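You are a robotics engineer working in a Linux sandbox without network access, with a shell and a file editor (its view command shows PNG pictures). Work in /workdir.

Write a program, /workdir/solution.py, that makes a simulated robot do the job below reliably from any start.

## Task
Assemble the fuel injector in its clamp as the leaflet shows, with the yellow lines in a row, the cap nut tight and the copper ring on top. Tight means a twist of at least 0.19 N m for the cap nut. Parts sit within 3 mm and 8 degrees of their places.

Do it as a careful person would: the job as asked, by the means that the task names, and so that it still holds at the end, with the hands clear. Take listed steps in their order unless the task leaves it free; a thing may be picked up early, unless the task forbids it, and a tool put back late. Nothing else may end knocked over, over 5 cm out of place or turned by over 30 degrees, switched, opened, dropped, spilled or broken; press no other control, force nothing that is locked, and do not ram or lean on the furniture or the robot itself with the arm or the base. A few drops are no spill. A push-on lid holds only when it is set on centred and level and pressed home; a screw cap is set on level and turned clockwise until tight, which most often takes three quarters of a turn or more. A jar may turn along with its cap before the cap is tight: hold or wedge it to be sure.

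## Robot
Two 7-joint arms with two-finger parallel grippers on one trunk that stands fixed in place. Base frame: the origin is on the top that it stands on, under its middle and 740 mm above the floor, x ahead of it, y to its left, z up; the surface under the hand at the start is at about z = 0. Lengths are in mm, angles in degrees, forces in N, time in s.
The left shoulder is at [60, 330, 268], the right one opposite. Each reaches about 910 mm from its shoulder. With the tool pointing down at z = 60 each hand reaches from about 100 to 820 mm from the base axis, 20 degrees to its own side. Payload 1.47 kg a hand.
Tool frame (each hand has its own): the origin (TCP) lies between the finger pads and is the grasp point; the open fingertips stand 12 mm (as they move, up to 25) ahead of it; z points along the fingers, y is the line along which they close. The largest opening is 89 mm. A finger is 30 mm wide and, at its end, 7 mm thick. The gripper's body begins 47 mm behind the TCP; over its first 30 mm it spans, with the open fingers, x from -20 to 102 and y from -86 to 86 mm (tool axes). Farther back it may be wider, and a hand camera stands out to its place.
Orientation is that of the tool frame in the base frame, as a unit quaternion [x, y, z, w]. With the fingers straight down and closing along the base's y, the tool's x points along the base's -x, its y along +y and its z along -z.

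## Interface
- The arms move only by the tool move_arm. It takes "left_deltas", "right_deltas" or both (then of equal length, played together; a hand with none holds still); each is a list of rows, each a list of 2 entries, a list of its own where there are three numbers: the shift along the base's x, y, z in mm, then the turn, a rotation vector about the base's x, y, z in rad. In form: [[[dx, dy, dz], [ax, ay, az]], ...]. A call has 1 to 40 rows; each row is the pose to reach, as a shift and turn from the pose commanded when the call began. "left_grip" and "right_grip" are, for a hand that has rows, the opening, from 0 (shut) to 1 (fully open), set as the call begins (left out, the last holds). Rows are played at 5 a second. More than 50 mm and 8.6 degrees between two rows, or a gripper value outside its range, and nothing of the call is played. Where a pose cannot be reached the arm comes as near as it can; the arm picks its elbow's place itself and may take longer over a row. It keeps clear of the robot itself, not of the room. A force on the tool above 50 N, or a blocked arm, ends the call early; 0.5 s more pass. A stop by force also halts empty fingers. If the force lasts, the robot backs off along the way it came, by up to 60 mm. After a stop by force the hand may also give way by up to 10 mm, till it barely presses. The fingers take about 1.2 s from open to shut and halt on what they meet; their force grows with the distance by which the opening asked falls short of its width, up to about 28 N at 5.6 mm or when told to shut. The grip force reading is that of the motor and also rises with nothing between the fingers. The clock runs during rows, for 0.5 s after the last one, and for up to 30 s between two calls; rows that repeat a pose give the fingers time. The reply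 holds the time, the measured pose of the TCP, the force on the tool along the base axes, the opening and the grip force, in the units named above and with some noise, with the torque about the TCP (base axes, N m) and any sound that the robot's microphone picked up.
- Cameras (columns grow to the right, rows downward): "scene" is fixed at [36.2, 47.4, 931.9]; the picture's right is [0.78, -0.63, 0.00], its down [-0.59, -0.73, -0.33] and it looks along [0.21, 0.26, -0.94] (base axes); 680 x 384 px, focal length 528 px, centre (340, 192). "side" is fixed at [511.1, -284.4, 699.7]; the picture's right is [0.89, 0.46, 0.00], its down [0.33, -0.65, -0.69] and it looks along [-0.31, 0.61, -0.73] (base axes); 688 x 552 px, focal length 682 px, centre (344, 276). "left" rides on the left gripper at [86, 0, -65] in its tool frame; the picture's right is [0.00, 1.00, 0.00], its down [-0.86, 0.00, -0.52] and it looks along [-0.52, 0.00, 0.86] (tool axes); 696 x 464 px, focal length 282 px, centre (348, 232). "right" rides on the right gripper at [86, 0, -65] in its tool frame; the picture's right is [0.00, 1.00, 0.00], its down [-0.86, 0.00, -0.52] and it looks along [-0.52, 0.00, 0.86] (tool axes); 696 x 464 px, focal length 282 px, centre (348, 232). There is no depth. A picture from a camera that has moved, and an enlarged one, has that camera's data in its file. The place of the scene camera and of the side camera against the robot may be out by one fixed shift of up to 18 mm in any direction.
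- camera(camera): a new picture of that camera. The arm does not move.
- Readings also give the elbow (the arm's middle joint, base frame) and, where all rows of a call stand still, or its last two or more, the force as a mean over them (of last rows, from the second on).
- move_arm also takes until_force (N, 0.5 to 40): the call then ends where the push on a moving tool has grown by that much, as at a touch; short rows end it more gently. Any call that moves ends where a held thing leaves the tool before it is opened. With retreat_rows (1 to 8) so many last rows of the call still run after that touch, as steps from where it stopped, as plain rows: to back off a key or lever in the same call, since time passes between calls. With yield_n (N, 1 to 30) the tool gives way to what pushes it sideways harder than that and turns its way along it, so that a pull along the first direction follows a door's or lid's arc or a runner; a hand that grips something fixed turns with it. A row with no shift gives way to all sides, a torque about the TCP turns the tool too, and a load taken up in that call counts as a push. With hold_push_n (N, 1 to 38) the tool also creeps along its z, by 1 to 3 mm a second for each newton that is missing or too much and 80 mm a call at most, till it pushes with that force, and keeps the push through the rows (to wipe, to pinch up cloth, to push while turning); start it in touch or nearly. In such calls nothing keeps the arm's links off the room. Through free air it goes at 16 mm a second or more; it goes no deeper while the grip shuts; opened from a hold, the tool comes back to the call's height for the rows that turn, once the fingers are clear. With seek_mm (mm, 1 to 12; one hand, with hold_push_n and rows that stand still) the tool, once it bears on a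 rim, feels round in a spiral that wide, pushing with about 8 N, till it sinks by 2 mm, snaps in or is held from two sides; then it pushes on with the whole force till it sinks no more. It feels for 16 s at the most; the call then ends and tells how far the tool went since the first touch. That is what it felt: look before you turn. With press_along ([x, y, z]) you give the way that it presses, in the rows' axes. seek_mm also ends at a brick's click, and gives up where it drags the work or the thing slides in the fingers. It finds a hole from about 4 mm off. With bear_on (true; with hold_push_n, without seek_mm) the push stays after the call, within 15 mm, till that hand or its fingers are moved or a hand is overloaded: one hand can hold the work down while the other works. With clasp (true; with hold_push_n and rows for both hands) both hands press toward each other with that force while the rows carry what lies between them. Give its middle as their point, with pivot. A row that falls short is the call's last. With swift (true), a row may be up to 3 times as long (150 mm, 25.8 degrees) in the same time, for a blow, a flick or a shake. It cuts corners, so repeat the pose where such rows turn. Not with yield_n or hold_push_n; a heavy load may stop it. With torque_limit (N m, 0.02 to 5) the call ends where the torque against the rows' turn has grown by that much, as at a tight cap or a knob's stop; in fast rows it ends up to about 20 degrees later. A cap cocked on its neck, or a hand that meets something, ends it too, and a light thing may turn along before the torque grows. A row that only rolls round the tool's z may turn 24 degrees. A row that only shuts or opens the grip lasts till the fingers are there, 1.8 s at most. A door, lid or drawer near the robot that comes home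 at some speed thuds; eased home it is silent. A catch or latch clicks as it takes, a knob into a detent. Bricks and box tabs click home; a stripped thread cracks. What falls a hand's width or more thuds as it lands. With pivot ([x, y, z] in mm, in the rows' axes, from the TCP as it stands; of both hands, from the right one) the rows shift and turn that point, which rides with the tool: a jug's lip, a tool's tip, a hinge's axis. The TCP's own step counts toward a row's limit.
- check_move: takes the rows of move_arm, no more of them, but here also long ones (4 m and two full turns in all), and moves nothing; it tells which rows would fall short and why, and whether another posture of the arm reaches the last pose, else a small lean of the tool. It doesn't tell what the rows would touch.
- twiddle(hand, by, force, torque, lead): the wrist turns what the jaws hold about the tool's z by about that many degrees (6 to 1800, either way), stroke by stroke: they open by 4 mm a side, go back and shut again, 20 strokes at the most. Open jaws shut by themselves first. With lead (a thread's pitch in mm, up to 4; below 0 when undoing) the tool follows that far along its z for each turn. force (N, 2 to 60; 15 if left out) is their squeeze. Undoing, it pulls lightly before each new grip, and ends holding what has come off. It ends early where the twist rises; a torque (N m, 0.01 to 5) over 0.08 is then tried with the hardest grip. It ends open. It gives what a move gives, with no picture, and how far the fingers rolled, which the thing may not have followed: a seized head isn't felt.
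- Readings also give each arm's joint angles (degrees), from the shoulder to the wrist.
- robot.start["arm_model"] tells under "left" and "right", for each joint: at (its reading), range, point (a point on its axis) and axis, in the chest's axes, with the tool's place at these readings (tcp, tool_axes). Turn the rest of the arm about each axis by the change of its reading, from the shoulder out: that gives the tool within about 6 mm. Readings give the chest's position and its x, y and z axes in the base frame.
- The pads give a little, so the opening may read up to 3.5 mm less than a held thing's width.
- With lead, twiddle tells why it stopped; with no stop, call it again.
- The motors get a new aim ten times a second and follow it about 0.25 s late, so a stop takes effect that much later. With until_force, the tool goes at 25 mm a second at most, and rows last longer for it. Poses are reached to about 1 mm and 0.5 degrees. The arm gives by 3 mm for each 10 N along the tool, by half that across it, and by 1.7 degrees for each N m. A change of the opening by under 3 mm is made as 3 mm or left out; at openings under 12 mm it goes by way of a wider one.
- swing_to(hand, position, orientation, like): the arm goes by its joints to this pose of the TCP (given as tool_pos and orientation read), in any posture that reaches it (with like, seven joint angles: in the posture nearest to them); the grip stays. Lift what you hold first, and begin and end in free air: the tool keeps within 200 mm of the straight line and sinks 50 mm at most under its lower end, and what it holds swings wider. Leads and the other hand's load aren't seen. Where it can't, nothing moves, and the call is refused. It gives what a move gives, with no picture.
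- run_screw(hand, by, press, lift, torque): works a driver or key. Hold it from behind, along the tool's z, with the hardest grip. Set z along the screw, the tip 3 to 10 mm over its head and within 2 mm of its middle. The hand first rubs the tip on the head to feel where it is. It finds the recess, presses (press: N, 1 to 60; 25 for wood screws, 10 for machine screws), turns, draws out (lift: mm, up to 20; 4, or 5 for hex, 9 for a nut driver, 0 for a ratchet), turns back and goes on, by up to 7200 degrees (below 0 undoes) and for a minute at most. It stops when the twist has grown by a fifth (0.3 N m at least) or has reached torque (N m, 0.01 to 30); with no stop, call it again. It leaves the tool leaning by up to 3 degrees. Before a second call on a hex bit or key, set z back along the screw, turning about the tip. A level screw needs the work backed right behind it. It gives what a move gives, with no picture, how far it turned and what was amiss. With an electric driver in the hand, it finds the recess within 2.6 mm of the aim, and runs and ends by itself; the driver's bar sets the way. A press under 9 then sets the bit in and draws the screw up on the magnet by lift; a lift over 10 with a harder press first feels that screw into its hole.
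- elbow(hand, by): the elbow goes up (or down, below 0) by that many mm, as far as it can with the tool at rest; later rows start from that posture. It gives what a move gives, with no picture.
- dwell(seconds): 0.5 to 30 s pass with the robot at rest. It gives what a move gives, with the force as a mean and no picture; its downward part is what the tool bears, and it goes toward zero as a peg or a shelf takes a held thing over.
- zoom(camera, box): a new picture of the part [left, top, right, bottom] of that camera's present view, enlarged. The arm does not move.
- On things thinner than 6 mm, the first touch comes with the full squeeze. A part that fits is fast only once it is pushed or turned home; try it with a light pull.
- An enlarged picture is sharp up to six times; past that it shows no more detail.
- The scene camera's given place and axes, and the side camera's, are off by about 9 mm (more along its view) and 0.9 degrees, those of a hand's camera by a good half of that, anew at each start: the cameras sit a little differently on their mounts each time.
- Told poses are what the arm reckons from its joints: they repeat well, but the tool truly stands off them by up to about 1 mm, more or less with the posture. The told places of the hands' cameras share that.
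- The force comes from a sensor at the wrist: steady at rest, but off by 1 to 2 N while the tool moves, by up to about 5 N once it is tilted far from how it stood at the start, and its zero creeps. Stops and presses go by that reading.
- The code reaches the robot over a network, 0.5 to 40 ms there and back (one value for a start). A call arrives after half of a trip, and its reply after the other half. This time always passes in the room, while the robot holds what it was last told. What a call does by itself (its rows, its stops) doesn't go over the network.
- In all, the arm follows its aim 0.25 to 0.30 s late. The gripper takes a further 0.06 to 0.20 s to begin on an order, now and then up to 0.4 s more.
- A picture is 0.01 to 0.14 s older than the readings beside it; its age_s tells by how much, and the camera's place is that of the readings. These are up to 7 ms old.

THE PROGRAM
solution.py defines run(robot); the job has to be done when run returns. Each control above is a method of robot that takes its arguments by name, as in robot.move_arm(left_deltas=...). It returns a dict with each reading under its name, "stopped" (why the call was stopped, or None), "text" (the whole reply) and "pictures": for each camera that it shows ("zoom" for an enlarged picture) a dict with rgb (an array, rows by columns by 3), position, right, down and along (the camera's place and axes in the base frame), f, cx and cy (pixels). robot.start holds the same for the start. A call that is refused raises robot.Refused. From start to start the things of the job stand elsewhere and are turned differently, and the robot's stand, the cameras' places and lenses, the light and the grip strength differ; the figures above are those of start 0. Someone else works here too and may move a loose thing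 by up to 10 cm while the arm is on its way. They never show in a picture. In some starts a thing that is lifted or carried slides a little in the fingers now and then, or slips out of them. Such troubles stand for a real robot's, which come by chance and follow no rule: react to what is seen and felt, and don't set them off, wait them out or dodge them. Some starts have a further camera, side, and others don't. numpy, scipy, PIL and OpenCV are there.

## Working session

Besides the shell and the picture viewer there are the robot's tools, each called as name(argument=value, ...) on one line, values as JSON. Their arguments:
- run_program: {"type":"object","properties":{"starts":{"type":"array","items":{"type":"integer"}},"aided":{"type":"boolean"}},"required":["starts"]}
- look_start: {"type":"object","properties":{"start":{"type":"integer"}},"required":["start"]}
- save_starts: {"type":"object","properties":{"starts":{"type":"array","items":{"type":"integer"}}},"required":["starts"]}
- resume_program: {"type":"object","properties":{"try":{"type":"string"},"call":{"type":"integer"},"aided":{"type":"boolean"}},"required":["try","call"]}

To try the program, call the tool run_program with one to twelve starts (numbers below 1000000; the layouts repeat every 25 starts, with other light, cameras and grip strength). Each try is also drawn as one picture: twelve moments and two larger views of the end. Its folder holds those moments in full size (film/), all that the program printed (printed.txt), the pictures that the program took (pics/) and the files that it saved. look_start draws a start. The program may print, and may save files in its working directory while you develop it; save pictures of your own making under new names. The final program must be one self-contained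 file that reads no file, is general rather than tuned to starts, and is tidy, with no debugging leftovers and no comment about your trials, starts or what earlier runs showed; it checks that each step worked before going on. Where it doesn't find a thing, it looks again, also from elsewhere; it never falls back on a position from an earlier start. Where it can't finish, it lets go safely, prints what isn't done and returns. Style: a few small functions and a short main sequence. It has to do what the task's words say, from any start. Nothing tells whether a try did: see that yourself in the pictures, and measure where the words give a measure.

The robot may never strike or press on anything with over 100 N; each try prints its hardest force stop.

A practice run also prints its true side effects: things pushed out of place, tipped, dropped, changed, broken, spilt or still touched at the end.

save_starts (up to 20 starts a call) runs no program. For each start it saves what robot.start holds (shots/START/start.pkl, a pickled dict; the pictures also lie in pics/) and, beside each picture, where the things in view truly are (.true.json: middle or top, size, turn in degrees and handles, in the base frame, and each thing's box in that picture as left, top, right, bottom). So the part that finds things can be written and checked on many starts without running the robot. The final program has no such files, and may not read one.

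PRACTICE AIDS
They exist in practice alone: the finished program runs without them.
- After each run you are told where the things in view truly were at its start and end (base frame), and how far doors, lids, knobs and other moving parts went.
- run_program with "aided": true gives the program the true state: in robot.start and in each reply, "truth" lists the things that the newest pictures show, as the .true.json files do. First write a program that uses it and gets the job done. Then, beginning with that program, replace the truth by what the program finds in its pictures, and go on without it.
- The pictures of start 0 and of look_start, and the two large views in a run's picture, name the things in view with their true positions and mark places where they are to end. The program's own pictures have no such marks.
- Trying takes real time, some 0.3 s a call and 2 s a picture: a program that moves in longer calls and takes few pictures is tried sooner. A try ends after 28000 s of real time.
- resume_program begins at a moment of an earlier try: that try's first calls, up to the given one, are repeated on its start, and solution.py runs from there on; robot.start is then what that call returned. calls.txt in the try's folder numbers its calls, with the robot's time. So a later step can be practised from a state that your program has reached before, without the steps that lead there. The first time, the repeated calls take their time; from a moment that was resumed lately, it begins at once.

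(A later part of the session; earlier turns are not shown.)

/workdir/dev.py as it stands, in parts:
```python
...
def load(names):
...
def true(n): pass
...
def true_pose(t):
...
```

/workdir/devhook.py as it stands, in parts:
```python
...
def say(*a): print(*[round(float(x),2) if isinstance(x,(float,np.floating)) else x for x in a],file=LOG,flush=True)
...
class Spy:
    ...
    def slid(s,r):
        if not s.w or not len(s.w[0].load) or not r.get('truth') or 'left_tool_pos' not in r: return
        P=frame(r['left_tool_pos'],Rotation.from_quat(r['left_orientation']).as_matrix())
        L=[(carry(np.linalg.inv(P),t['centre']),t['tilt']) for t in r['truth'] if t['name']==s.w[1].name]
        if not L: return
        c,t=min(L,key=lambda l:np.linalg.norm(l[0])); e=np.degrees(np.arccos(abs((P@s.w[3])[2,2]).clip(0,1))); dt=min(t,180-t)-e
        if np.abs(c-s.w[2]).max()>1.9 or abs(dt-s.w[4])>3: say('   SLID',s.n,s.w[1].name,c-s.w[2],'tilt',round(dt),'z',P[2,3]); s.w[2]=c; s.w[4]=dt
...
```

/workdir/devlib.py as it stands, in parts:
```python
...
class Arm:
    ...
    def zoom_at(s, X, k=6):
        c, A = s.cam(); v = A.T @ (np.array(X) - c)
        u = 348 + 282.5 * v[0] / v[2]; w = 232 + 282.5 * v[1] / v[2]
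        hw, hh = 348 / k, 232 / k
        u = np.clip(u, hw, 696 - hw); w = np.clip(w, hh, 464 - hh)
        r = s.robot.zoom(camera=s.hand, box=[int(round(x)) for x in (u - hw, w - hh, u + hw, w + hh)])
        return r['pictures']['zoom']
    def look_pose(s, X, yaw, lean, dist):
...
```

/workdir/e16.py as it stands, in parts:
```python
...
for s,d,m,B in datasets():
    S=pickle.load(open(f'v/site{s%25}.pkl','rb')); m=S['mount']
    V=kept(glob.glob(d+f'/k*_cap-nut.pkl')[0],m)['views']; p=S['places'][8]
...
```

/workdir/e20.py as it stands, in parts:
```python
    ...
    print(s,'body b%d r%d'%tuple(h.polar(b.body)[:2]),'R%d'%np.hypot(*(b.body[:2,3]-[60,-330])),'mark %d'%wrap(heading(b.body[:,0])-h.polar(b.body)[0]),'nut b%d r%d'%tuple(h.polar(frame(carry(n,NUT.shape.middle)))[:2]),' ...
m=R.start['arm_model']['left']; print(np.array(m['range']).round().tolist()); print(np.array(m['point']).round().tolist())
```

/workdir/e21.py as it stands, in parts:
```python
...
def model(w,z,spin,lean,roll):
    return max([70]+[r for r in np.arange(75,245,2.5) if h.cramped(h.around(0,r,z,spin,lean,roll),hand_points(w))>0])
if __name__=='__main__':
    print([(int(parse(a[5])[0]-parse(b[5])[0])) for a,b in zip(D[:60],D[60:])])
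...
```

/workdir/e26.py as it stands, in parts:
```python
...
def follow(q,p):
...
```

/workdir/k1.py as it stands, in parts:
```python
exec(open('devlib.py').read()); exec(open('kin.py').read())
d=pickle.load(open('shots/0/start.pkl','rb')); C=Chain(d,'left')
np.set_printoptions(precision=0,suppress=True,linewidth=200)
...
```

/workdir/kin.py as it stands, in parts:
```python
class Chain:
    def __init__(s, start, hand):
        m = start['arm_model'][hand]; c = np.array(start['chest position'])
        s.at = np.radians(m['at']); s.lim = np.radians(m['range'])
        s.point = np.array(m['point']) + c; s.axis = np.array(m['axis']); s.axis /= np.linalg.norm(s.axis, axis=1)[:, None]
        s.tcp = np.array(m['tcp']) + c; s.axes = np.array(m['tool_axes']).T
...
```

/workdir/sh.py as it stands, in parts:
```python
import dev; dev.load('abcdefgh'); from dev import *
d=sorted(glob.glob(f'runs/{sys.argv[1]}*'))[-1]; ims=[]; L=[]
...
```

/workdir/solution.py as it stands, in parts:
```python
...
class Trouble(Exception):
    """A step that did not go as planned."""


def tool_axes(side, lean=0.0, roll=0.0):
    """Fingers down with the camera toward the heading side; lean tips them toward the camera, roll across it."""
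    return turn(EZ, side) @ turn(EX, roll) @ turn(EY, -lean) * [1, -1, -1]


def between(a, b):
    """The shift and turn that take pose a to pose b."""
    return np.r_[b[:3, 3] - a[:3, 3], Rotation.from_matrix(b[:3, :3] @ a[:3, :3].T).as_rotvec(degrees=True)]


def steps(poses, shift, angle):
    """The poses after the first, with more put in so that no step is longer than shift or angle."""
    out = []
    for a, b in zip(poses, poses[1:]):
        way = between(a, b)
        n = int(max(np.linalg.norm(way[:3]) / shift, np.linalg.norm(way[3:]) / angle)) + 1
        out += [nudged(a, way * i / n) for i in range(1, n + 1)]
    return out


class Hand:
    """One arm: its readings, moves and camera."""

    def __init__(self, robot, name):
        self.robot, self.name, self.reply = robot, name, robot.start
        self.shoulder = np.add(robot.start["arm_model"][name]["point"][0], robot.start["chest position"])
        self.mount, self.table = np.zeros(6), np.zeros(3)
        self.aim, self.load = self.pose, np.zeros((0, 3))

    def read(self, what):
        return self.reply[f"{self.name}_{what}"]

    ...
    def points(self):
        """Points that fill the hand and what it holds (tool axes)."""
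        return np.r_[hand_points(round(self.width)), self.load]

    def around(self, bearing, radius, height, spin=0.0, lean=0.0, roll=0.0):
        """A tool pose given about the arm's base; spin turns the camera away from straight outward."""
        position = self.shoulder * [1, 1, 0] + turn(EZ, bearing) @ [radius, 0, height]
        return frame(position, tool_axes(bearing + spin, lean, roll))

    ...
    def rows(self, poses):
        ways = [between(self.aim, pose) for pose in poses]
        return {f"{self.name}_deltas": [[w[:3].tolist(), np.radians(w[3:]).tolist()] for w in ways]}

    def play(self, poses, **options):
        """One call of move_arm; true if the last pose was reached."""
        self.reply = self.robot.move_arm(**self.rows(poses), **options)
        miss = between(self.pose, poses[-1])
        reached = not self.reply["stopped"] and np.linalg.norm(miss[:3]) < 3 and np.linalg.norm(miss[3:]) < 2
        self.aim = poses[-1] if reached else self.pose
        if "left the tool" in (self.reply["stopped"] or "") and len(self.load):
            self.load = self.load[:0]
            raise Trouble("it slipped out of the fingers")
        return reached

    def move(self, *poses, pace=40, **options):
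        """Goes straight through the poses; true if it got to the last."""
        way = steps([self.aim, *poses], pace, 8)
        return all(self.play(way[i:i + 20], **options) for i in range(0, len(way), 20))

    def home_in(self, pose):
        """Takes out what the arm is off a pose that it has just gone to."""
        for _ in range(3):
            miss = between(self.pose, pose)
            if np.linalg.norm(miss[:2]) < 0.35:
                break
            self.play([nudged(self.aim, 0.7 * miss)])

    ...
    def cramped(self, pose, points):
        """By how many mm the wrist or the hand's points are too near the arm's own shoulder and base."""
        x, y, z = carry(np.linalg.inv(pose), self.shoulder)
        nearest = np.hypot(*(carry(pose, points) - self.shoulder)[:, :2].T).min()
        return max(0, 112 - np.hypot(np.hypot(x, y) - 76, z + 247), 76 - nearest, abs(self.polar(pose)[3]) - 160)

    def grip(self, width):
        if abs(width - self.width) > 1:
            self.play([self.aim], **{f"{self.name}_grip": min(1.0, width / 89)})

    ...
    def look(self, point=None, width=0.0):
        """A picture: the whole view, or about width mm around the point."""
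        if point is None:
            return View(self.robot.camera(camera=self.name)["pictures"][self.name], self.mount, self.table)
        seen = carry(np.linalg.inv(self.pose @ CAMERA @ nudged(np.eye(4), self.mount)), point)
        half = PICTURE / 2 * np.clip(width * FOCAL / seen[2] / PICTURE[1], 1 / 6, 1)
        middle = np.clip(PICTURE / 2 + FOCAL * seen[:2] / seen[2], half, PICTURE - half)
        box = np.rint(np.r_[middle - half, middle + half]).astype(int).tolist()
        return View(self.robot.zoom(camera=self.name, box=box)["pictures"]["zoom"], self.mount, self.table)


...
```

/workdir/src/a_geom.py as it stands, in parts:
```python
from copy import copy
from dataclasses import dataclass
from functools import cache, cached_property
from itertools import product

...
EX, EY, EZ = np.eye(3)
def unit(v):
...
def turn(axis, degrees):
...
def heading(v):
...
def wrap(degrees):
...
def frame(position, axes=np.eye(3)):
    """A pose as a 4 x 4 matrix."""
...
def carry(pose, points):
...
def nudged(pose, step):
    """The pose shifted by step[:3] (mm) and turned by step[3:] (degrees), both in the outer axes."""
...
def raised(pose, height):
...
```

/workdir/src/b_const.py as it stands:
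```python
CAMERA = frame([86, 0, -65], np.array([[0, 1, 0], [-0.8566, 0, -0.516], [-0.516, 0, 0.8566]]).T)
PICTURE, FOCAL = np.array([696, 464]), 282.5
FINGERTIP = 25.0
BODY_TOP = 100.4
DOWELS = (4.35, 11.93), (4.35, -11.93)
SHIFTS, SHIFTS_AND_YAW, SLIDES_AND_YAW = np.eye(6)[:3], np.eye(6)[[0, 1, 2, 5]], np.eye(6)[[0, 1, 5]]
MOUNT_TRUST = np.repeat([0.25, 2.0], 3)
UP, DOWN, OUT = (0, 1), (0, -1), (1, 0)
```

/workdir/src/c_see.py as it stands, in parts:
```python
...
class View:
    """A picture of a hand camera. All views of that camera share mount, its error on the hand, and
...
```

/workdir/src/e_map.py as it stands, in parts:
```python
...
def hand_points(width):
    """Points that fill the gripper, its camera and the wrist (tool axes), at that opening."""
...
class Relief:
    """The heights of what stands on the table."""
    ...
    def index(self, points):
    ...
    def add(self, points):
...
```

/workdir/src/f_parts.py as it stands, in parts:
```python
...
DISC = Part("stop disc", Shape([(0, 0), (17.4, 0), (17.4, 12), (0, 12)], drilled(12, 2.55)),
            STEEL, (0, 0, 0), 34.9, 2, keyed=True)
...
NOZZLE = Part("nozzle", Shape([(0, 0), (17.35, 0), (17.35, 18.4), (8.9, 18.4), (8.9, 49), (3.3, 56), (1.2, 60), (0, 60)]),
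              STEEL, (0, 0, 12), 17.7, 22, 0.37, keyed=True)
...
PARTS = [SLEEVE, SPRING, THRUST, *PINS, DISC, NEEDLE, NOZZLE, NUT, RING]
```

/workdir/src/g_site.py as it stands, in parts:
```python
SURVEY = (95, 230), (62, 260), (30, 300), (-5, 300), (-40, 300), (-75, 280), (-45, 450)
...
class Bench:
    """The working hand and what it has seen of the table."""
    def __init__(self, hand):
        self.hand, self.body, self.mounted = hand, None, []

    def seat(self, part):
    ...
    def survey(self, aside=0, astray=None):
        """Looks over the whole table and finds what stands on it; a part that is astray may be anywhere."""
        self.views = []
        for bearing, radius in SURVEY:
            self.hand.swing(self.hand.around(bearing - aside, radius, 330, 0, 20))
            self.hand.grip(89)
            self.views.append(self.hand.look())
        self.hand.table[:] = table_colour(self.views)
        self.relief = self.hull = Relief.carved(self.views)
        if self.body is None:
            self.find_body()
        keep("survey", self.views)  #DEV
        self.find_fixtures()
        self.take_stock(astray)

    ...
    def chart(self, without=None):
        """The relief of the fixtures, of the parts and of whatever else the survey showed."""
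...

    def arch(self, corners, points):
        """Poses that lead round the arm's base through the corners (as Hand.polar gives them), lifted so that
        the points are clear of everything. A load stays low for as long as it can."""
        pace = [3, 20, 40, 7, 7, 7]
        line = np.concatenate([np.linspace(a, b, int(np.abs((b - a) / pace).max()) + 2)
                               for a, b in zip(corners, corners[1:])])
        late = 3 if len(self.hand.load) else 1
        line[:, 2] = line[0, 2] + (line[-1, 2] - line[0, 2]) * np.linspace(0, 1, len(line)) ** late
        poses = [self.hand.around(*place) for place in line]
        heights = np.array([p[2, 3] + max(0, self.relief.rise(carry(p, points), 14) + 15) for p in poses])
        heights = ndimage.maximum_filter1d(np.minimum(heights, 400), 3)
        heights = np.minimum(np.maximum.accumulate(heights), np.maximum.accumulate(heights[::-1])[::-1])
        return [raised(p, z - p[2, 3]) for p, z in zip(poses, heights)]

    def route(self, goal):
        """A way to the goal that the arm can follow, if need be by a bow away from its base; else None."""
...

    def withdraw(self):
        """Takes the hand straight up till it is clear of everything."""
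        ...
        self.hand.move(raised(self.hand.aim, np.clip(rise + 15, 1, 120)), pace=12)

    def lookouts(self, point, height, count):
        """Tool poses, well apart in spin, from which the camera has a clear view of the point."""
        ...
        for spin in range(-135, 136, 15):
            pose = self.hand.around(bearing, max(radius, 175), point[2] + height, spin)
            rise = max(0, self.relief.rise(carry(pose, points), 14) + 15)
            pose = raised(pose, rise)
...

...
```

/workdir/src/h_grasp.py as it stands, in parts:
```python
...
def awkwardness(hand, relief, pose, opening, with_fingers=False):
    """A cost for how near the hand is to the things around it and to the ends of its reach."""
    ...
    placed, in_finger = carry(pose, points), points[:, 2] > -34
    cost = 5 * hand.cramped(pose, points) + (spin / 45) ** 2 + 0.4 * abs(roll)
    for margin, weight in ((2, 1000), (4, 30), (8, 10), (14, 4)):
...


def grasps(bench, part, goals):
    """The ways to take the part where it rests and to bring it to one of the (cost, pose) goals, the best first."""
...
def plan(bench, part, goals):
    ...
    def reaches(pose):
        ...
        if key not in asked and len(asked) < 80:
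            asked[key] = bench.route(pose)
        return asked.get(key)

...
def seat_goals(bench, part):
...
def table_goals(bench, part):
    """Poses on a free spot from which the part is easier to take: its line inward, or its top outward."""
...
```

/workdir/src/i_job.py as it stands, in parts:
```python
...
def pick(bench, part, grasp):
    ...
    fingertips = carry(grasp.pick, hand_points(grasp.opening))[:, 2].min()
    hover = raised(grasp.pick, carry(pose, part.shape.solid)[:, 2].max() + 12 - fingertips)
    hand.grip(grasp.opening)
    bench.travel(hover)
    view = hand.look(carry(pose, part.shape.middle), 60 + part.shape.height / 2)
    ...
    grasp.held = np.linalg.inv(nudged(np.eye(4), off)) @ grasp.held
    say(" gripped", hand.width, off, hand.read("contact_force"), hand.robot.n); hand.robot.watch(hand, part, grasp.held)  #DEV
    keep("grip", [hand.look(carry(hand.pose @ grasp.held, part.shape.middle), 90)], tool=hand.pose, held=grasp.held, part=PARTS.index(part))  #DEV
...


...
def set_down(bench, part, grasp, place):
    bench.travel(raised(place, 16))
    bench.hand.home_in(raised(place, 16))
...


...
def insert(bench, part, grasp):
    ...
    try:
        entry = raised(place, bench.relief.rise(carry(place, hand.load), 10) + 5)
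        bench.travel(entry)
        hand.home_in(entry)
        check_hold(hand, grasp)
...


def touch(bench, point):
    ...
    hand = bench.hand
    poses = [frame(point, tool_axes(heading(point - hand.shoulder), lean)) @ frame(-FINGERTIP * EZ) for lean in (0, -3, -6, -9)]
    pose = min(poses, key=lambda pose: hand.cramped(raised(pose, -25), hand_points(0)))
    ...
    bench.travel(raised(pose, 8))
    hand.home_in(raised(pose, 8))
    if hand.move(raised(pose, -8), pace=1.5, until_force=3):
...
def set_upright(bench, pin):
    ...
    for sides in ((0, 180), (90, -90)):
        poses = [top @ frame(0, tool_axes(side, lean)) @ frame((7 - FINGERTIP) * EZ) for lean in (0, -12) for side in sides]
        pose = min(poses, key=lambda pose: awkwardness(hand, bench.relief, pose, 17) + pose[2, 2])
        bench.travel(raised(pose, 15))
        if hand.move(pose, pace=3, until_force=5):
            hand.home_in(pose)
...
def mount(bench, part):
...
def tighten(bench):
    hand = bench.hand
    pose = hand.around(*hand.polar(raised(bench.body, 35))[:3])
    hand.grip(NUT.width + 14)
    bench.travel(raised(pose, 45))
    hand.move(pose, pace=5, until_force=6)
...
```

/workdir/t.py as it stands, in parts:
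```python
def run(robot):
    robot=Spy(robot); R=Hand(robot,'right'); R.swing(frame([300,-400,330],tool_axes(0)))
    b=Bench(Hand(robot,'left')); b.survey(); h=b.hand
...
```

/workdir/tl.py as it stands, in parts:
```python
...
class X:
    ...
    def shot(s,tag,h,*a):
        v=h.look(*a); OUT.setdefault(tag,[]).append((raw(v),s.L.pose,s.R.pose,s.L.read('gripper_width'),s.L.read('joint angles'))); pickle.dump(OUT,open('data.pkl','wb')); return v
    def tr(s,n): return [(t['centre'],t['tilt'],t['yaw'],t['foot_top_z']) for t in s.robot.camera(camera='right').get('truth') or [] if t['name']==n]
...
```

```bash
cd /workdir && ./lg 140 26 | grep -A8 "locate cap" | grep "hover\|locate"; cat > src/d_hand.py <<'E'
class Trouble(Exception):
    """A step that did not go as planned."""


def tool_axes(side, lean=0.0, roll=0.0):
    """Fingers down with the camera toward the heading side; lean tips them toward the camera, roll across it."""
    return turn(EZ, side) @ turn(EX, roll) @ turn(EY, -lean) * [1, -1, -1]


def between(a, b):
    """The shift and turn that take pose a to pose b."""
    return np.r_[b[:3, 3] - a[:3, 3], Rotation.from_matrix(b[:3, :3] @ a[:3, :3].T).as_rotvec(degrees=True)]


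def steps(poses, shift, angle):
    """The poses after the first, with more put in so that no step is longer than shift or angle."""
    out = []
    for a, b in zip(poses, poses[1:]):
        way = between(a, b)
        n = int(max(np.linalg.norm(way[:3]) / shift, np.linalg.norm(way[3:]) / angle)) + 1
        out += [nudged(a, way * i / n) for i in range(1, n + 1)]
    return out


class Arm:
    """The joints of an arm, in degrees, and where they put its tool."""

    def __init__(self, model, chest):
        self.at, self.axes, self.hinges = np.array(model["at"]), unit(np.array(model["axis"])), np.add(model["point"], chest)
        self.tool = frame(np.add(model["tcp"], chest), Rotation.from_matrix(np.transpose(model["tool_axes"])).as_matrix())
        low, high = np.transpose(model["range"])
        self.limits = np.maximum(low + 4, EASY_JOINTS[0]), np.minimum(high - 4, EASY_JOINTS[1])

    def posed(self, joints):
        """The tool's pose and the places of the joints."""
        moved, hinges = np.eye(4), []
        for hinge, axes in zip(self.hinges, turn(self.axes, (joints - self.at)[:, None])):
            hinges.append(carry(moved, hinge))
            moved = moved @ frame(hinge - axes @ hinge, axes)
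        return moved @ self.tool, np.array(hinges)

    def solve(self, pose, start, weights):
        """Joints that give the pose, stay near the start by these weights and keep the elbow off the mast; or None."""
        def misses(joints):
            tool, hinges = self.posed(joints)
            crowding = max(0, MAST_ROOM + 20 - np.hypot(*hinges[3, :2]))
            return np.r_[between(tool, pose) * [1, 1, 1, 4, 4, 4], 0.2 * crowding, weights * (joints - start)]

        best = least_squares(misses, np.clip(start, *self.limits), bounds=self.limits, ftol=1e-3, max_nfev=60)
        return best.x if np.abs(best.fun[:6]).max() < 1.5 else None

    def posture(self, pose):
        """Joints that give the pose with the elbow up and the wrist unwound; or None."""
        bearing = heading(carry(pose, -WRIST * EZ) - self.hinges[0])
        starts = [np.array([-bearing, -30, 0, 150, *wrist]) for wrist in product((-60, 0, 60), (50, 110), (-120, 0, 120))]
        starts.sort(key=lambda start: np.linalg.norm(between(self.posed(start)[0], pose)[3:]))
        found = (self.solve(pose, start, 0.05 * np.eye(7)[2]) for start in starts[:3])
        return next((joints for joints in found if joints is not None), None)


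class Hand:
    """One arm: its readings, moves and camera."""

    def __init__(self, robot, name):
        self.robot, self.name, self.reply = robot, name, robot.start
        self.arm = Arm(robot.start["arm_model"][name], robot.start["chest position"])
        self.shoulder, self.mount, self.table = self.arm.hinges[0], np.zeros(6), np.zeros(3)
        self.aim, self.load = self.pose, np.zeros((0, 3))

    def read(self, what):
        return self.reply[f"{self.name}_{what}"]

    @property
    def pose(self):
        return frame(self.read("tool_pos"), Rotation.from_quat(self.read("orientation")).as_matrix())

    @property
    def width(self):
        return self.read("gripper_width")

    def points(self):
        """Points that fill the hand and what it holds (tool axes)."""
        return np.r_[hand_points(round(self.width)), self.load]

    def around(self, bearing, radius, height, spin=0.0, lean=0.0):
        """A tool pose given about the arm's base; spin turns the camera away from straight outward."""
        position = self.shoulder * [1, 1, 0] + turn(EZ, bearing) @ [radius, 0, height]
        return frame(position, tool_axes(bearing + spin, lean))

    def polar(self, pose):
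        """The arguments of around that give this pose, and its roll."""
        out = pose[:3, 3] - self.shoulder
        side, roll, pitch = Rotation.from_matrix(pose[:3, :3] * [1, -1, -1]).as_euler("ZXY", degrees=True)
        return np.array([heading(out), np.hypot(*out[:2]), pose[2, 3], wrap(side - heading(out)), -pitch, roll])

    def cramped(self, pose, points):
        """By how many mm the wrist or the hand's points are too near the arm's own shoulder and base."""
        x, y, z = carry(np.linalg.inv(pose), self.shoulder)
        nearest = np.hypot(*(carry(pose, points) - self.shoulder)[:, :2].T).min()
        return max(0, 150 - np.hypot(np.hypot(x, y) - 76, z + WRIST), 76 - nearest)

    def eased(self, pose, points):
        """The pose, leaned outward about the fingertips by as little as gives the arm room."""
        tips = frame(carry(pose, FINGERTIP * EZ))
        across = unit(np.cross(EZ, tips[:3, 3] - self.shoulder))
        leaned = [tips @ frame(0, turn(across, lean)) @ np.linalg.inv(tips) @ pose for lean in range(0, 16, 3)]
        return min(leaned, key=lambda pose: self.cramped(raised(pose, -12), points))

    def rows(self, poses):
        ways = [between(self.aim, pose) for pose in poses]
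        return {f"{self.name}_deltas": [[w[:3].tolist(), np.radians(w[3:]).tolist()] for w in ways]}

    def arrived(self, reply, pose):
        """Takes in the reply to a move; true if the pose was reached."""
        self.reply = reply
        miss = between(self.pose, pose)
        reached = not reply["stopped"] and np.linalg.norm(miss[:3]) < 3 and np.linalg.norm(miss[3:]) < 2
        self.aim = pose if reached else self.pose
        if "left the tool" in (reply["stopped"] or "") and len(self.load):
            self.load = self.load[:0]
            raise Trouble("it slipped out of the fingers")
        if not reached and not reply["stopped"] and np.abs(self.read("contact_force")).max() < 3: say("   SHORT", self.robot.n, miss, self.polar(pose).round(), np.round(self.read("joint angles")), reply["text"][-110:].replace("\n", "|"))  #DEV
        return reached

    def play(self, poses, **options):
        return self.arrived(self.robot.move_arm(**self.rows(poses), **options), poses[-1])

    def swing(self, pose, joints):
        orientation = Rotation.from_matrix(pose[:3, :3]).as_quat().tolist()
        reply = self.robot.swing_to(hand=self.name, position=pose[:3, 3].tolist(), orientation=orientation, like=list(joints))
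        if np.abs(joints - reply[self.name + "_joint angles"]).max() > 8: say("   POSTURE", self.robot.n, joints.round(), reply[self.name + "_joint angles"])  #DEV
        return self.arrived(reply, pose)

    def move(self, *poses, pace=40, **options):
        """Goes straight through the poses; true if it got to the last."""
        way = steps([self.aim, *poses], pace, 8)
        return all(self.play(way[i:i + 20], **options) for i in range(0, len(way), 20))

    def home_in(self, pose):
        """Takes out what the arm is off a pose that it has just gone to."""
        for _ in range(3):
            miss = between(self.pose, pose)
            if np.linalg.norm(miss[:2]) < 0.35:
                break
            self.play([nudged(self.aim, 0.7 * miss)])

    def can_reach(self, pose):
        return self.arm.posture(pose) is not None and "no clear" not in self.robot.check_move(**self.rows([pose]))["text"]

    def grip(self, width):
        if abs(width - self.width) > 2:
            self.play([self.aim], **{f"{self.name}_grip": min(1.0, width / 89)})

    def look(self, point=None, width=0.0):
        """A picture: the whole view, or about width mm around the point."""
        if point is None:
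            return View(self.robot.camera(camera=self.name)["pictures"][self.name], self.mount, self.table)
        seen = carry(np.linalg.inv(self.pose @ CAMERA @ nudged(np.eye(4), self.mount)), point)
        half = PICTURE / 2 * np.clip(width * FOCAL / seen[2] / PICTURE[1], 1 / 6, 1)
        middle = np.clip(PICTURE / 2 + FOCAL * seen[:2] / seen[2], half, PICTURE - half)
        box = np.rint(np.r_[middle - half, middle + half]).astype(int).tolist()
        return View(self.robot.zoom(camera=self.name, box=box)["pictures"]["zoom"], self.mount, self.table)
E
cat >> src/b_const.py <<'E'
WRIST, MAST_ROOM = 247.0, 130.0
EASY_JOINTS = (-170, -110, -45, 30, -130, 10, -180), (170, 90, 45, 180, 130, 170, 180)
E
cat > e25.py <<'E'
from e17 import *
np.set_printoptions(precision=0); h=Hand(R,'left')
for p in ([0,300,100,0,0],[-76,302,50,-145,27],[33,145,209,2,-62],[7,172,125,52,90],[24,155,117,-86,90],[-10,240,200,-82,-90],[-10,240,200,-45,99],[0,300,130,26,90],[80,175,160,45,0],[95,230,330,0,20],[62,260,330,0,20],[0,300,100,165,0],[32,135,145,0,0],[32,135,165,0,0],[0,200,30,0,0],[0,230,30,0,0],[112,103,51,9,-27]):
    t=time.time(); P=h.around(*p); q=h.arm.posture(P); print(p,q,round(h.cramped(P,hand_points(20))),None if q is None else h.arm.posed(q)[1][3],'%.2f'%(time.time()-t))
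E
python e25.py
```

```text
locate cap nut [182.8 363.3 21.8] 0.0 [0.11 0.38 0.22 0.43 0.13] T183 364 22 t90 y23
 hover 0.63 [-0.8 0.4] [ 17.3 132.9 44.6 -84.9 9. -15. ] [56.8 99. 0. ] 158.29
locate cap nut [180.9 363.3 21.8] 0.0 [0.12 0.39 0.2 0.46 0.1] T181 364 22 t90 y23
 hover 0.59 [-0.4 -0.4] [ 15.7 127.6 34.6 6.2 -10. -0. ] [75.2 5. -0. ] 164.45
locate cap nut [202.9 76.4 21.8] 0.0 [0.07 0.55 0.15 0.6 0.1] T204 76 22 t90 y13
 hover 0.29 [-0.8 0.9] [-61.2 302.4 29.8 -15.4 -36. 0. ] [-55.5 54. 0. ] 20.49
[0, 300, 100, 0, 0] [ -0. -21.  -0. 161.   0.  40.  -0.] 0 [  6. 330. 561.] 0.02
[-76, 302, 50, -145, 27] [  68.    6.   -0.  142.   14.   57. -163.] 0 [ 92. 251. 553.] 0.01
[33, 145, 209, 2, -62] [-34.  -6.  -0. 138.   1. 110.   1.] 0 [ 78. 342. 565.] 0.01
[7, 172, 125, 52, 90] [127.  17. -44. 168. -36.  82. 171.] 0 [ 15. 209. 536.] 0.01
[24, 155, 117, -86, 90] [-104.   22.   17.  151.   29.   93. -171.] 0 [ 36. 487. 520.] 0.01
[-10, 240, 200, -82, -90] [ 55.  14.  -0. 138. -41. 112. -18.] 0 [132. 229. 539.] 0.01
[-10, 240, 200, -45, 99] [ -52.   -1.  -12.  172.   63.  103. -171.] 2 [ 79. 372. 562.] 0.01
[0, 300, 130, 26, 90] None 33 None 0.04
[80, 175, 160, 45, 0] [-101.  -71.   21.  173.   20.   78.   26.] 0 [128.  77. 409.] 0.01
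[95, 230, 330, 0, 20] [-104.  -70.    4.  153.    7.   77.   -7.] 0 [126.  81. 417.] 0.01
[62, 260, 330, 0, 20] [-57. -63.  -3. 151.  -4.  72.   4.] 0 [-70. 133. 449.] 0.01
[0, 300, 100, 165, 0] [ -0. -21.   0. 161.   0.  40. 165.] 0 [  6. 330. 561.] 0.02
[32, 135, 145, 0, 0] [  11. -101.  -37.  177.  -38.  103.   41.] 13 [-224.  418.  256.] 0.02
[32, 135, 165, 0, 0] [-32. -84.  -0. 177.  -0.  88.  -0.] 0 [-183.  178.  349.] 0.02
[0, 200, 30, 0, 0] None 26 None 0.04
[0, 230, 30, 0, 0] [  0. -20.  -0. 177.  -0.  23.   0.] 0 [  8. 331. 561.] 0.03
[112, 103, 51, 9, -27] [-136.  -34.   26.  177.   18.   63.   -9.] 0 [166. 260. 537.] 0.01
```

```bash
cd /workdir && cat > e25.py <<'E'
from e17 import *
np.set_printoptions(precision=0); h=Hand(R,'left'); h.arm.limits[0][2]=-120; h.arm.limits[1][2]=120; h.arm.limits[1][3]=179
for p in ([0,220,30,0,0],[0,210,30,0,0],[0,200,30,0,0],[0,190,30,0,0],[0,200,80,0,0],[0,180,80,0,0],[16,128,35,6,-10],[16,128,35,6,-15],[32,135,135,0,0]):
    P=h.around(*p); q=h.arm.solve(P,np.array([-p[0]-20,-30,20,160,5,40,0.]),0.05*np.eye(7)[2]); print(p,q,h.arm.posture(P),round(h.cramped(P,hand_points(20))),None if q is None else h.arm.posed(q)[1][3])
E
python e25.py
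```

```text
[0, 220, 30, 0, 0] [-13. -24.  20. 179.  19.  25. -12.] [ -0. -23.  -0. 179.  -0.  24.  -0.] 6 [ -6. 296. 557.]
[0, 210, 30, 0, 0] [-25. -29.  40. 179.  39.  30. -24.] [ 25. -29. -40. 179. -39.  30.  24.] 16 [-23. 253. 544.]
[0, 200, 30, 0, 0] [-36. -39.  58. 179.  57.  40. -34.] [ 35. -39. -57. 179. -56.  40.  34.] 26 [-47. 198. 513.]
[0, 190, 30, 0, 0] [-44. -59.  73. 179.  72.  59. -43.] [ 44. -58. -73. 179. -72.  58.  42.] 36 [-80. 127. 434.]
[0, 200, 80, 0, 0] [-21. -51.  32. 179.  32.  52. -21.] [ 21. -50. -31. 179. -31.  51.  20.] 13 [-115.  231.  488.]
[0, 180, 80, 0, 0] [-41. -80.  60. 179.  60.  80. -40.] [ 41. -79. -60. 179. -59.  80.  40.] 31 [-123.  109.  346.]
[16, 128, 35, 6, -10] None None 51 None
[16, 128, 35, 6, -15] None None 29 None
[32, 135, 135, 0, 0] None [   7. -100.  -38.  179.  -38.  100.   38.] 22 None
```

```bash
cd /workdir && cat > ed.py <<'E'
def sub(f,a,b):
    import glob; f=glob.glob(f'/workdir/src/{f}*')[0] if len(f)==1 else f
    s=open(f).read(); assert s.count(a)==1,(f,a,s.count(a)); open(f,'w').write(s.replace(a,b))
def span(f,a,z,b):
    import glob; f=glob.glob(f'/workdir/src/{f}*')[0]
    s=open(f).read(); i=s.index(a); j=s.index(z,i+1) if z else len(s); open(f,'w').write(s[:i]+b+s[j:])
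E
python - <<'E'
from ed import *
span('b','WRIST, MAST','','''WRIST = 247.0  # from the TCP back to the wrist's bend
MAST_ROOM = 150.0  # kept between the elbow and the robot's mast
EASY_JOINTS = np.array([170, 100, 35, 179, 171, 170, 171])
''')
sub('d','''        self.limits = np.maximum(low + 4, EASY_JOINTS[0]), np.minimum(high - 4, EASY_JOINTS[1])''','''        self.limits = np.maximum(low + 2, -EASY_JOINTS), np.minimum(high - 2, EASY_JOINTS)''')
sub('d','MAST_ROOM + 20','MAST_ROOM')
sub('d','''        best = least_squares(misses, np.clip(start, *self.limits), bounds=self.limits, ftol=1e-3, max_nfev=60)''','''        limits = np.minimum(self.limits[0], start - 1), np.maximum(self.limits[1], start + 1)
        best = least_squares(misses, start, bounds=limits, ftol=1e-3, max_nfev=60)''')
span('d','    def posture(','class Hand','''    def posture(self, pose):
        """Joints that give the pose with the elbow up and, if that will do, the wrist not turned over; or None."""
        swivel = np.clip(heading(carry(pose, -WRIST * EZ) - self.hinges[0]) * self.axes[0, 2], -165, 165)
        for wrists in product((-60, 0, 60), (50, 110), (-120, 0, 120)), product((-150, 150), (-50,), (-120, 0, 120)):
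            starts = [np.array([swivel, -30, 0, 150, *wrist]) for wrist in wrists]
            starts.sort(key=lambda start: np.linalg.norm(between(self.posed(start)[0], pose)[3:]))
            for start in starts[:3]:
                joints = self.solve(pose, start, 0.05 * np.eye(7)[2])
                if joints is not None:
                    return joints


''')
span('d','    def cramped(','    def rows(','''    def cramped(self, pose, points):
        """By how many mm the hand's points are too near the arm's own base."""
        return max(0, 78 - np.hypot(*(carry(pose, points) - self.shoulder)[:, :2].T).min())

    def folded(self, pose):
        """Whether the wrist is nearer to the shoulder than the elbow likes."""
        x, y, z = carry(np.linalg.inv(pose), self.shoulder)
        return np.hypot(np.hypot(x, y) - 76, z + WRIST) < 142

    def eased(self, pose, points):
        """The pose, leaned outward about the fingertips by as little as gives the arm room."""
        tips = frame(carry(pose, FINGERTIP * EZ))
        across = unit(np.cross(EZ, tips[:3, 3] - self.shoulder))
        leaned = [tips @ frame(0, turn(across, lean)) @ np.linalg.inv(tips) @ pose for lean in range(0, 16, 3)]
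        return min(leaned, key=lambda pose: self.cramped(pose, points) + 10 * self.folded(raised(pose, -15)))

''')
sub('d','''    def home_in(self''','''    def follow(self, line):
        """Goes through the postures: by the joints where there is room, and by rows near the arm's own base."""
        poses = [self.arm.posed(joints)[0] for joints in line]
        tight = [self.cramped(pose, self.points()) > 0 or len(line) < 4 for pose in poses]
        for (by_rows, _), run in groupby(range(1, len(line)), lambda i: (tight[i - 1] or tight[i], i // 20)):
            run = list(run)
            if not (self.move(*(poses[i] for i in run)) if by_rows else self.swing(poses[run[-1]], line[run[-1]])):
                return False
        return True

    def home_in(self''')
sub('a','import product','import groupby, product')
span('g','    def arch(','    def withdraw(','''    def route(self, goal, above):
        """Postures that lead from over the hand to at least so far above the goal, clear of everything; or None."""
        hand, points = self.hand, self.hand.points()

        def crowding(joints):
            tool, hinges = hand.arm.posed(joints)
            forearm = np.linspace(hinges[3], hinges[4], 8) - 70 * EZ
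            blocked = self.relief.rise(carry(tool, points), 14) > -12 or self.relief.rise(forearm, 60) > 0
            return np.inf if blocked or np.hypot(*hinges[3, :2]) < MAST_ROOM - 25 else hand.cramped(tool, points)

        def landings(pose, joints):
            for rise in (0, 15, 30, 50, 75, 100, 130, 170, 220, 280) if joints is not None else ():
                lifted = hand.arm.solve(raised(pose, rise), joints, 0.01)
                if lifted is not None and crowding(lifted) < np.inf:
                    yield rise, lifted

        pairs = product(landings(hand.aim, np.array(hand.read("joint angles"))),
                        landings(raised(goal, above), hand.arm.posture(goal)))
        for (_, a), (_, b) in sorted(pairs, key=lambda pair: 2 * pair[0][0] + pair[1][0]):
            line, most = np.linspace(a, b, int(np.abs(b - a).max() / 3) + 2), max(crowding(a), crowding(b)) + 2
            if all(crowding(joints) < most for joints in line):
                return line

    def hop(self, goal, above=0.0):
        """Lifts the hand, swings it over the goal and lowers it to so far above; true if it got there."""
        hand, line = self.hand, self.route(goal, above)
        if line is None:
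            say("   NOROUTE", hand.polar(hand.aim).round(), hand.polar(goal).round(), np.round(hand.read("joint angles")))  #DEV
            return False
        rise = hand.arm.posed(line[0])[0][2, 3] - hand.aim[2, 3]
        arrived = (rise < 5 or hand.move(raised(hand.aim, rise), pace=20)) and hand.follow(line)
        if hand.reply["stopped"]:
            raise Trouble("the arm met something on its way")
        return arrived and hand.move(raised(goal, above), pace=20)

    def travel(self, goal, above=0.0):
        """Takes the hand to so far above the goal, if need be by way of the open space over where it is or is going."""
        for end in (None, self.hand.aim, goal):
            if end is not None:
                self.hop(self.hand.around(np.clip(self.hand.polar(end)[0], -90, 50), 270, 280))
            if self.hop(goal, above):
                return
        raise Trouble("the arm did not get there")

''')
sub('g','''            pose = self.hand.around(bearing, max(radius, 175), point[2] + height, spin)
''','''            pose = self.hand.eased(self.hand.around(bearing, max(radius, 175), point[2] + height, spin), points)
''')
sub('g','self.hand.swing(self.hand.around(bearing - aside, radius, 330, 0, 20))','self.travel(self.hand.around(bearing - aside, radius, 330, 0, 20))')
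sub('g','self.hand, self.body, self.mounted = hand, None, []','self.hand, self.body, self.mounted, self.relief = hand, None, [], Relief(200)')
sub('h','''    cost = 5 * hand.cramped(pose, points) + (spin / 45) ** 2 + 0.4 * abs(roll)''','''    cost = 4 * hand.cramped(pose, points) + 25 * hand.folded(pose) + (spin / 45) ** 2 + 0.4 * abs(roll)''')
sub('h','asked[key] = bench.route(pose)','asked[key] = hand.can_reach(pose)')
sub('i','''    hover = raised(grasp.pick, carry(pose, part.shape.solid)[:, 2].max() + 12 - fingertips)
    hand.grip(grasp.opening)
    bench.travel(hover)''','''    hand.grip(grasp.opening)
    bench.travel(grasp.pick, carry(pose, part.shape.solid)[:, 2].max() + 13 - fingertips)''')
sub('i','bench.travel(raised(place, 16))','bench.travel(place, 16)')
sub('i','''        entry = raised(place, bench.relief.rise(carry(place, hand.load), 10) + 5)
        bench.travel(entry)
        hand.home_in(entry)''','''        above = bench.relief.rise(carry(place, hand.load), 10) + 5
        bench.travel(place, above)
        hand.home_in(raised(place, above))''')
span('i','    poses = [frame(point, tool_axes(heading','    hand.home_in(raised(pose, 8))','''    pose = hand.eased(frame(point + FINGERTIP * EZ, tool_axes(heading(point - hand.shoulder))), hand_points(0))
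    hand.grip(0)
    bench.travel(pose, 8)
''')
span('i','        poses = [top @ frame(0','        if hand.move(pose, pace=3','''        poses = [hand.eased(top @ frame((FINGERTIP - 7) * EZ, tool_axes(side)), hand_points(17)) for side in sides]
        pose = min(poses, key=lambda pose: awkwardness(hand, bench.relief, pose, 17))
        bench.travel(pose, 15)
''')
sub('i','''    pose = hand.around(*hand.polar(raised(bench.body, 35))[:3])''','''    pose = hand.around(*hand.polar(raised(bench.body, 35))[:3])
    pose = raised(pose, 12 * hand.folded(pose))''')
sub('i','bench.travel(raised(pose, 45))','bench.travel(pose, 45)')
E
cat > t.py <<'E'
def run(robot):
    robot=Spy(robot); R=Hand(robot,'right'); p=R.around(-16,250,330); R.swing(p,R.arm.posture(p))
    b=Bench(Hand(robot,'left')); b.survey(); h=b.hand
    for part in PARTS:
        for attempt in range(4):
            try:
                mount(b,part)
                break
            except Trouble as e:
                say('TROUBLE',part.name,e,h.polar(h.pose),h.width,true(part.name),robot.n)
                if attempt==3 or len(h.load): return
                h.grip(h.width+8); b.withdraw(); b.survey(6*attempt+6,part)
    say('real',time.time()-T0,robot.n)
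E
cat > e17.py <<'E'
import dev; dev.load('abcdefgh'); from dev import *
class R: start=pickle.load(open('shots/0/start.pkl','rb'))
def bench(s):
    S=pickle.load(open(f'v/site{s%25}.pkl','rb')); R.start=pickle.load(open(f'shots/{s%25}/start.pkl','rb'))
    b=Bench(Hand(R,'left')); b.body=S['body']; b.fixtures=Relief(S['fixtures']); b.unknown=S['unknown']; b.places=dict(zip(PARTS,S['places']))
    if s%25==0:
        for p in (DISC,NOZZLE): b.places[p]=true_pose(S['T'][p.name][0])
        b.unknown=0
    b.hand.reply=dict(b.hand.reply)
    return b
def put(h,pose,w):
    h.aim=pose; h.reply['left_joint angles']=h.arm.posture(pose); h.reply['left_gripper_width']=w
def go(b,pose,above,w,o,tag):
    h=b.hand; h.reply['left_gripper_width']=w
    if h.arm.posture(pose) is None: o.append('NOIK '+tag); return
    if b.route(pose,above) is None:
        via=h.around(np.clip(h.polar(h.aim)[0],-90,50),270,280); a=b.route(via,0) is not None; put(h,via,w); o.append('VIA %s %d%d'%(tag,a,b.route(pose,above) is not None))
    put(h,pose,w)
    if h.read('joint angles')[5]<0: o.append('flip '+tag)
if __name__=='__main__':
  for s in map(int,sys.argv[1:]):
    b=bench(s); o=[]; t0=time.time(); h=b.hand; b.relief=b.chart()
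    for br in SURVEY: go(b,h.around(*br,330,0,20),0,89,o,'survey%d'%br[0])
    for part in PARTS:
        for k in range(3):
            b.relief=b.chart(); n=part.name[-6:]
            for p in b.lookouts(carry(b.places[part],part.shape.middle),115,2): go(b,p,0,89,o,n+'.look')
            g=next((g for g in grasps(b,part,seat_goals(b,part)+table_goals(b,part)) if h.arm.posture(g.pick) is not None and h.arm.posture(g.tool(g.goal)) is not None),None)
            if not g: o.append(n+' NONE r%d'%b.hand.polar(b.places[part])[1]); break
            re=g.goal[2,3]<60
            if re or k or g.cost>33: o.append('%s%s %d w%d r%d %d/%d/%d>%d/%d'%('RELAY '*int(re),n,g.cost,g.width,b.hand.polar(g.pick)[1],*np.rint(b.hand.polar(g.pick)[3:]),*np.rint(b.hand.polar(g.tool(g.goal))[3:5])))
            go(b,g.pick,25,g.opening,o,n+'.pick'); del b.places[part]; b.relief=b.chart(); h.load=carry(g.held,part.shape.rim[0])
            go(b,g.tool(g.goal),16,g.width,o,n+'.place'); h.load=h.load[:0]
            if not re: break
            b.places[part]=g.goal
        b.places[part]=b.seat(part); b.relief=b.chart()
        for p in b.lookouts(b.body[:3,3],70,2): go(b,p,0,89,o,n+'.set')
    print(s,'R%d'%b.hand.polar(b.body)[1],' | '.join(o),'t%d'%(time.time()-t0),flush=True)
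E
./par e17.py $(seq 0 24) | sort -n
```

```text
0 R261 t23
1 R208 VIA survey95 01 | RELAY ap nut 120 w60 r126 7/0/0>75/0 | flip ap nut.pick | ap nut 21 w43 r301 -14/-36/0>68/54 t32
2 R302 t22
3 R161 sleeve 38 w15 r168 51/-36/0>-4/-36 | spring 35 w15 r454 -36/0/0>77/90 | nozzle 37 w17 r106 20/-27/0>-105/-27 t33
4 R289 flip ap nut.pick t25
5 R135 t26
6 R299 flip ap nut.place t30
7 R185 sleeve 40 w15 r297 -26/0/0>68/90 t28
8 R248 VIA survey95 01 | sleeve 39 w15 r321 60/0/0>-46/90 | flip sleeve.place | ap nut 49 w43 r121 38/0/30>-82/-90 t28
9 R232 ap nut 36 w43 r218 -25/-27/15>61/63 t22
10 R184 ap nut 44 w43 r221 31/0/30>64/90 t26
11 R308 sleeve 58 w15 r254 -162/0/0>-3/0 t26
12 R278 flip ap nut.pick t20
13 R299 t24
14 R290 t25
15 R319 ap nut 35 w43 r408 -60/9/-15>-37/-81 t31
16 R347 VIA survey95 10 | VIA survey62 01 t19
17 R300 t21
18 R242 t21
19 R229 t19
20 R242 t23
21 R228 t21
22 R235 VIA survey95 01 | sleeve 33 w15 r338 158/0/0>1/0 | ap nut 55 w43 r154 -115/0/-30>-69/-90 t26
23 R210 VIA survey95 01 | ap nut 44 w43 r147 109/45/-15>-1/-45 | flip ap nut.pick t21
24 R222 VIA survey95 01 t28
```

```bash
cd /workdir && cat > e25.py <<'E'
from e17 import *
np.set_printoptions(precision=0)
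for s in range(25):
    b=bench(s); h=b.hand; q=np.array(h.read('joint angles')); t,H=h.arm.posed(q); r=Hand(R,'right')
    if s in (0,1,8,16,22,23,24) or np.hypot(*H[3,:2])<150: print(s,h.polar(t)[:4],q,round(np.hypot(*H[3,:2])),round(b.chart().rise(carry(t,h.points()),14)),r.polar(r.pose)[:4])
b=bench(16); W=b.chart().heights; print([ (x,Relief.PLACES[(x+300)//2,np.argmax((W[(x+300)//2]>300)),1]) for x in (-50,50,150,300)])
E
python e25.py
```

```text
0 [ 29. 319. 354. 151.] [-55. -33.  18. 124.  10.  87. 140.] 226 -306 [ 54. 443. 365. 126.]
1 [ 89. 400. 368.  91.] [-86. -15.  -2. 109.  -0.  86.  92.] 312 597 [ 39. 522. 375. 141.]
8 [ 89. 401. 344.  91.] [-86. -15.  -2. 113.  -1.  82.  92.] 310 620 [  -0.  374.  344. -180.]
16 [ 23. 375. 368. 157.] [-51. -22.  22. 113.   8.  87. 150.] 272 -320 [ 40. 525. 334. 140.]
22 [ 89. 400. 363.  91.] [-85. -15.  -3. 110.  -1.  85.  92.] 312 663 [ 55. 454. 376. 125.]
23 [ 89. 400. 350.  91.] [-87. -15.  -2. 112.  -0.  83.  92.] 310 675 [ 40. 564. 306. 140.]
24 [ 89. 401. 354.  91.] [-85. -15.  -3. 112.  -1.  83.  92.] 310 611 [ 51. 515. 338. 129.]
[(-50, np.float64(652.0)), (50, np.float64(774.0)), (150, np.float64(794.0)), (300, np.float64(770.0))]
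```

```bash
cd /workdir && python - <<'E'
from ed import *
sub('g','''            self.travel(self.hand.around(bearing - aside, radius, 330, 0, 20))
            self.hand.grip(89)
            self.views.append(self.hand.look())''','''            with suppress(Trouble):
                self.travel(self.hand.around(bearing - aside, radius, 330, 0, 20))
                self.hand.grip(89)
                self.views.append(self.hand.look())
        if len(self.views) < 4:
            raise Trouble("the table could not be looked over")''')
sub('a','from copy import copy','from contextlib import suppress\nfrom copy import copy')
E
sed -i 's/SLID\\|/SLID\\|SHORT\\|POSTURE\\|NOROUTE\\|/' ev; ./mk
```

```text
(no output)
```

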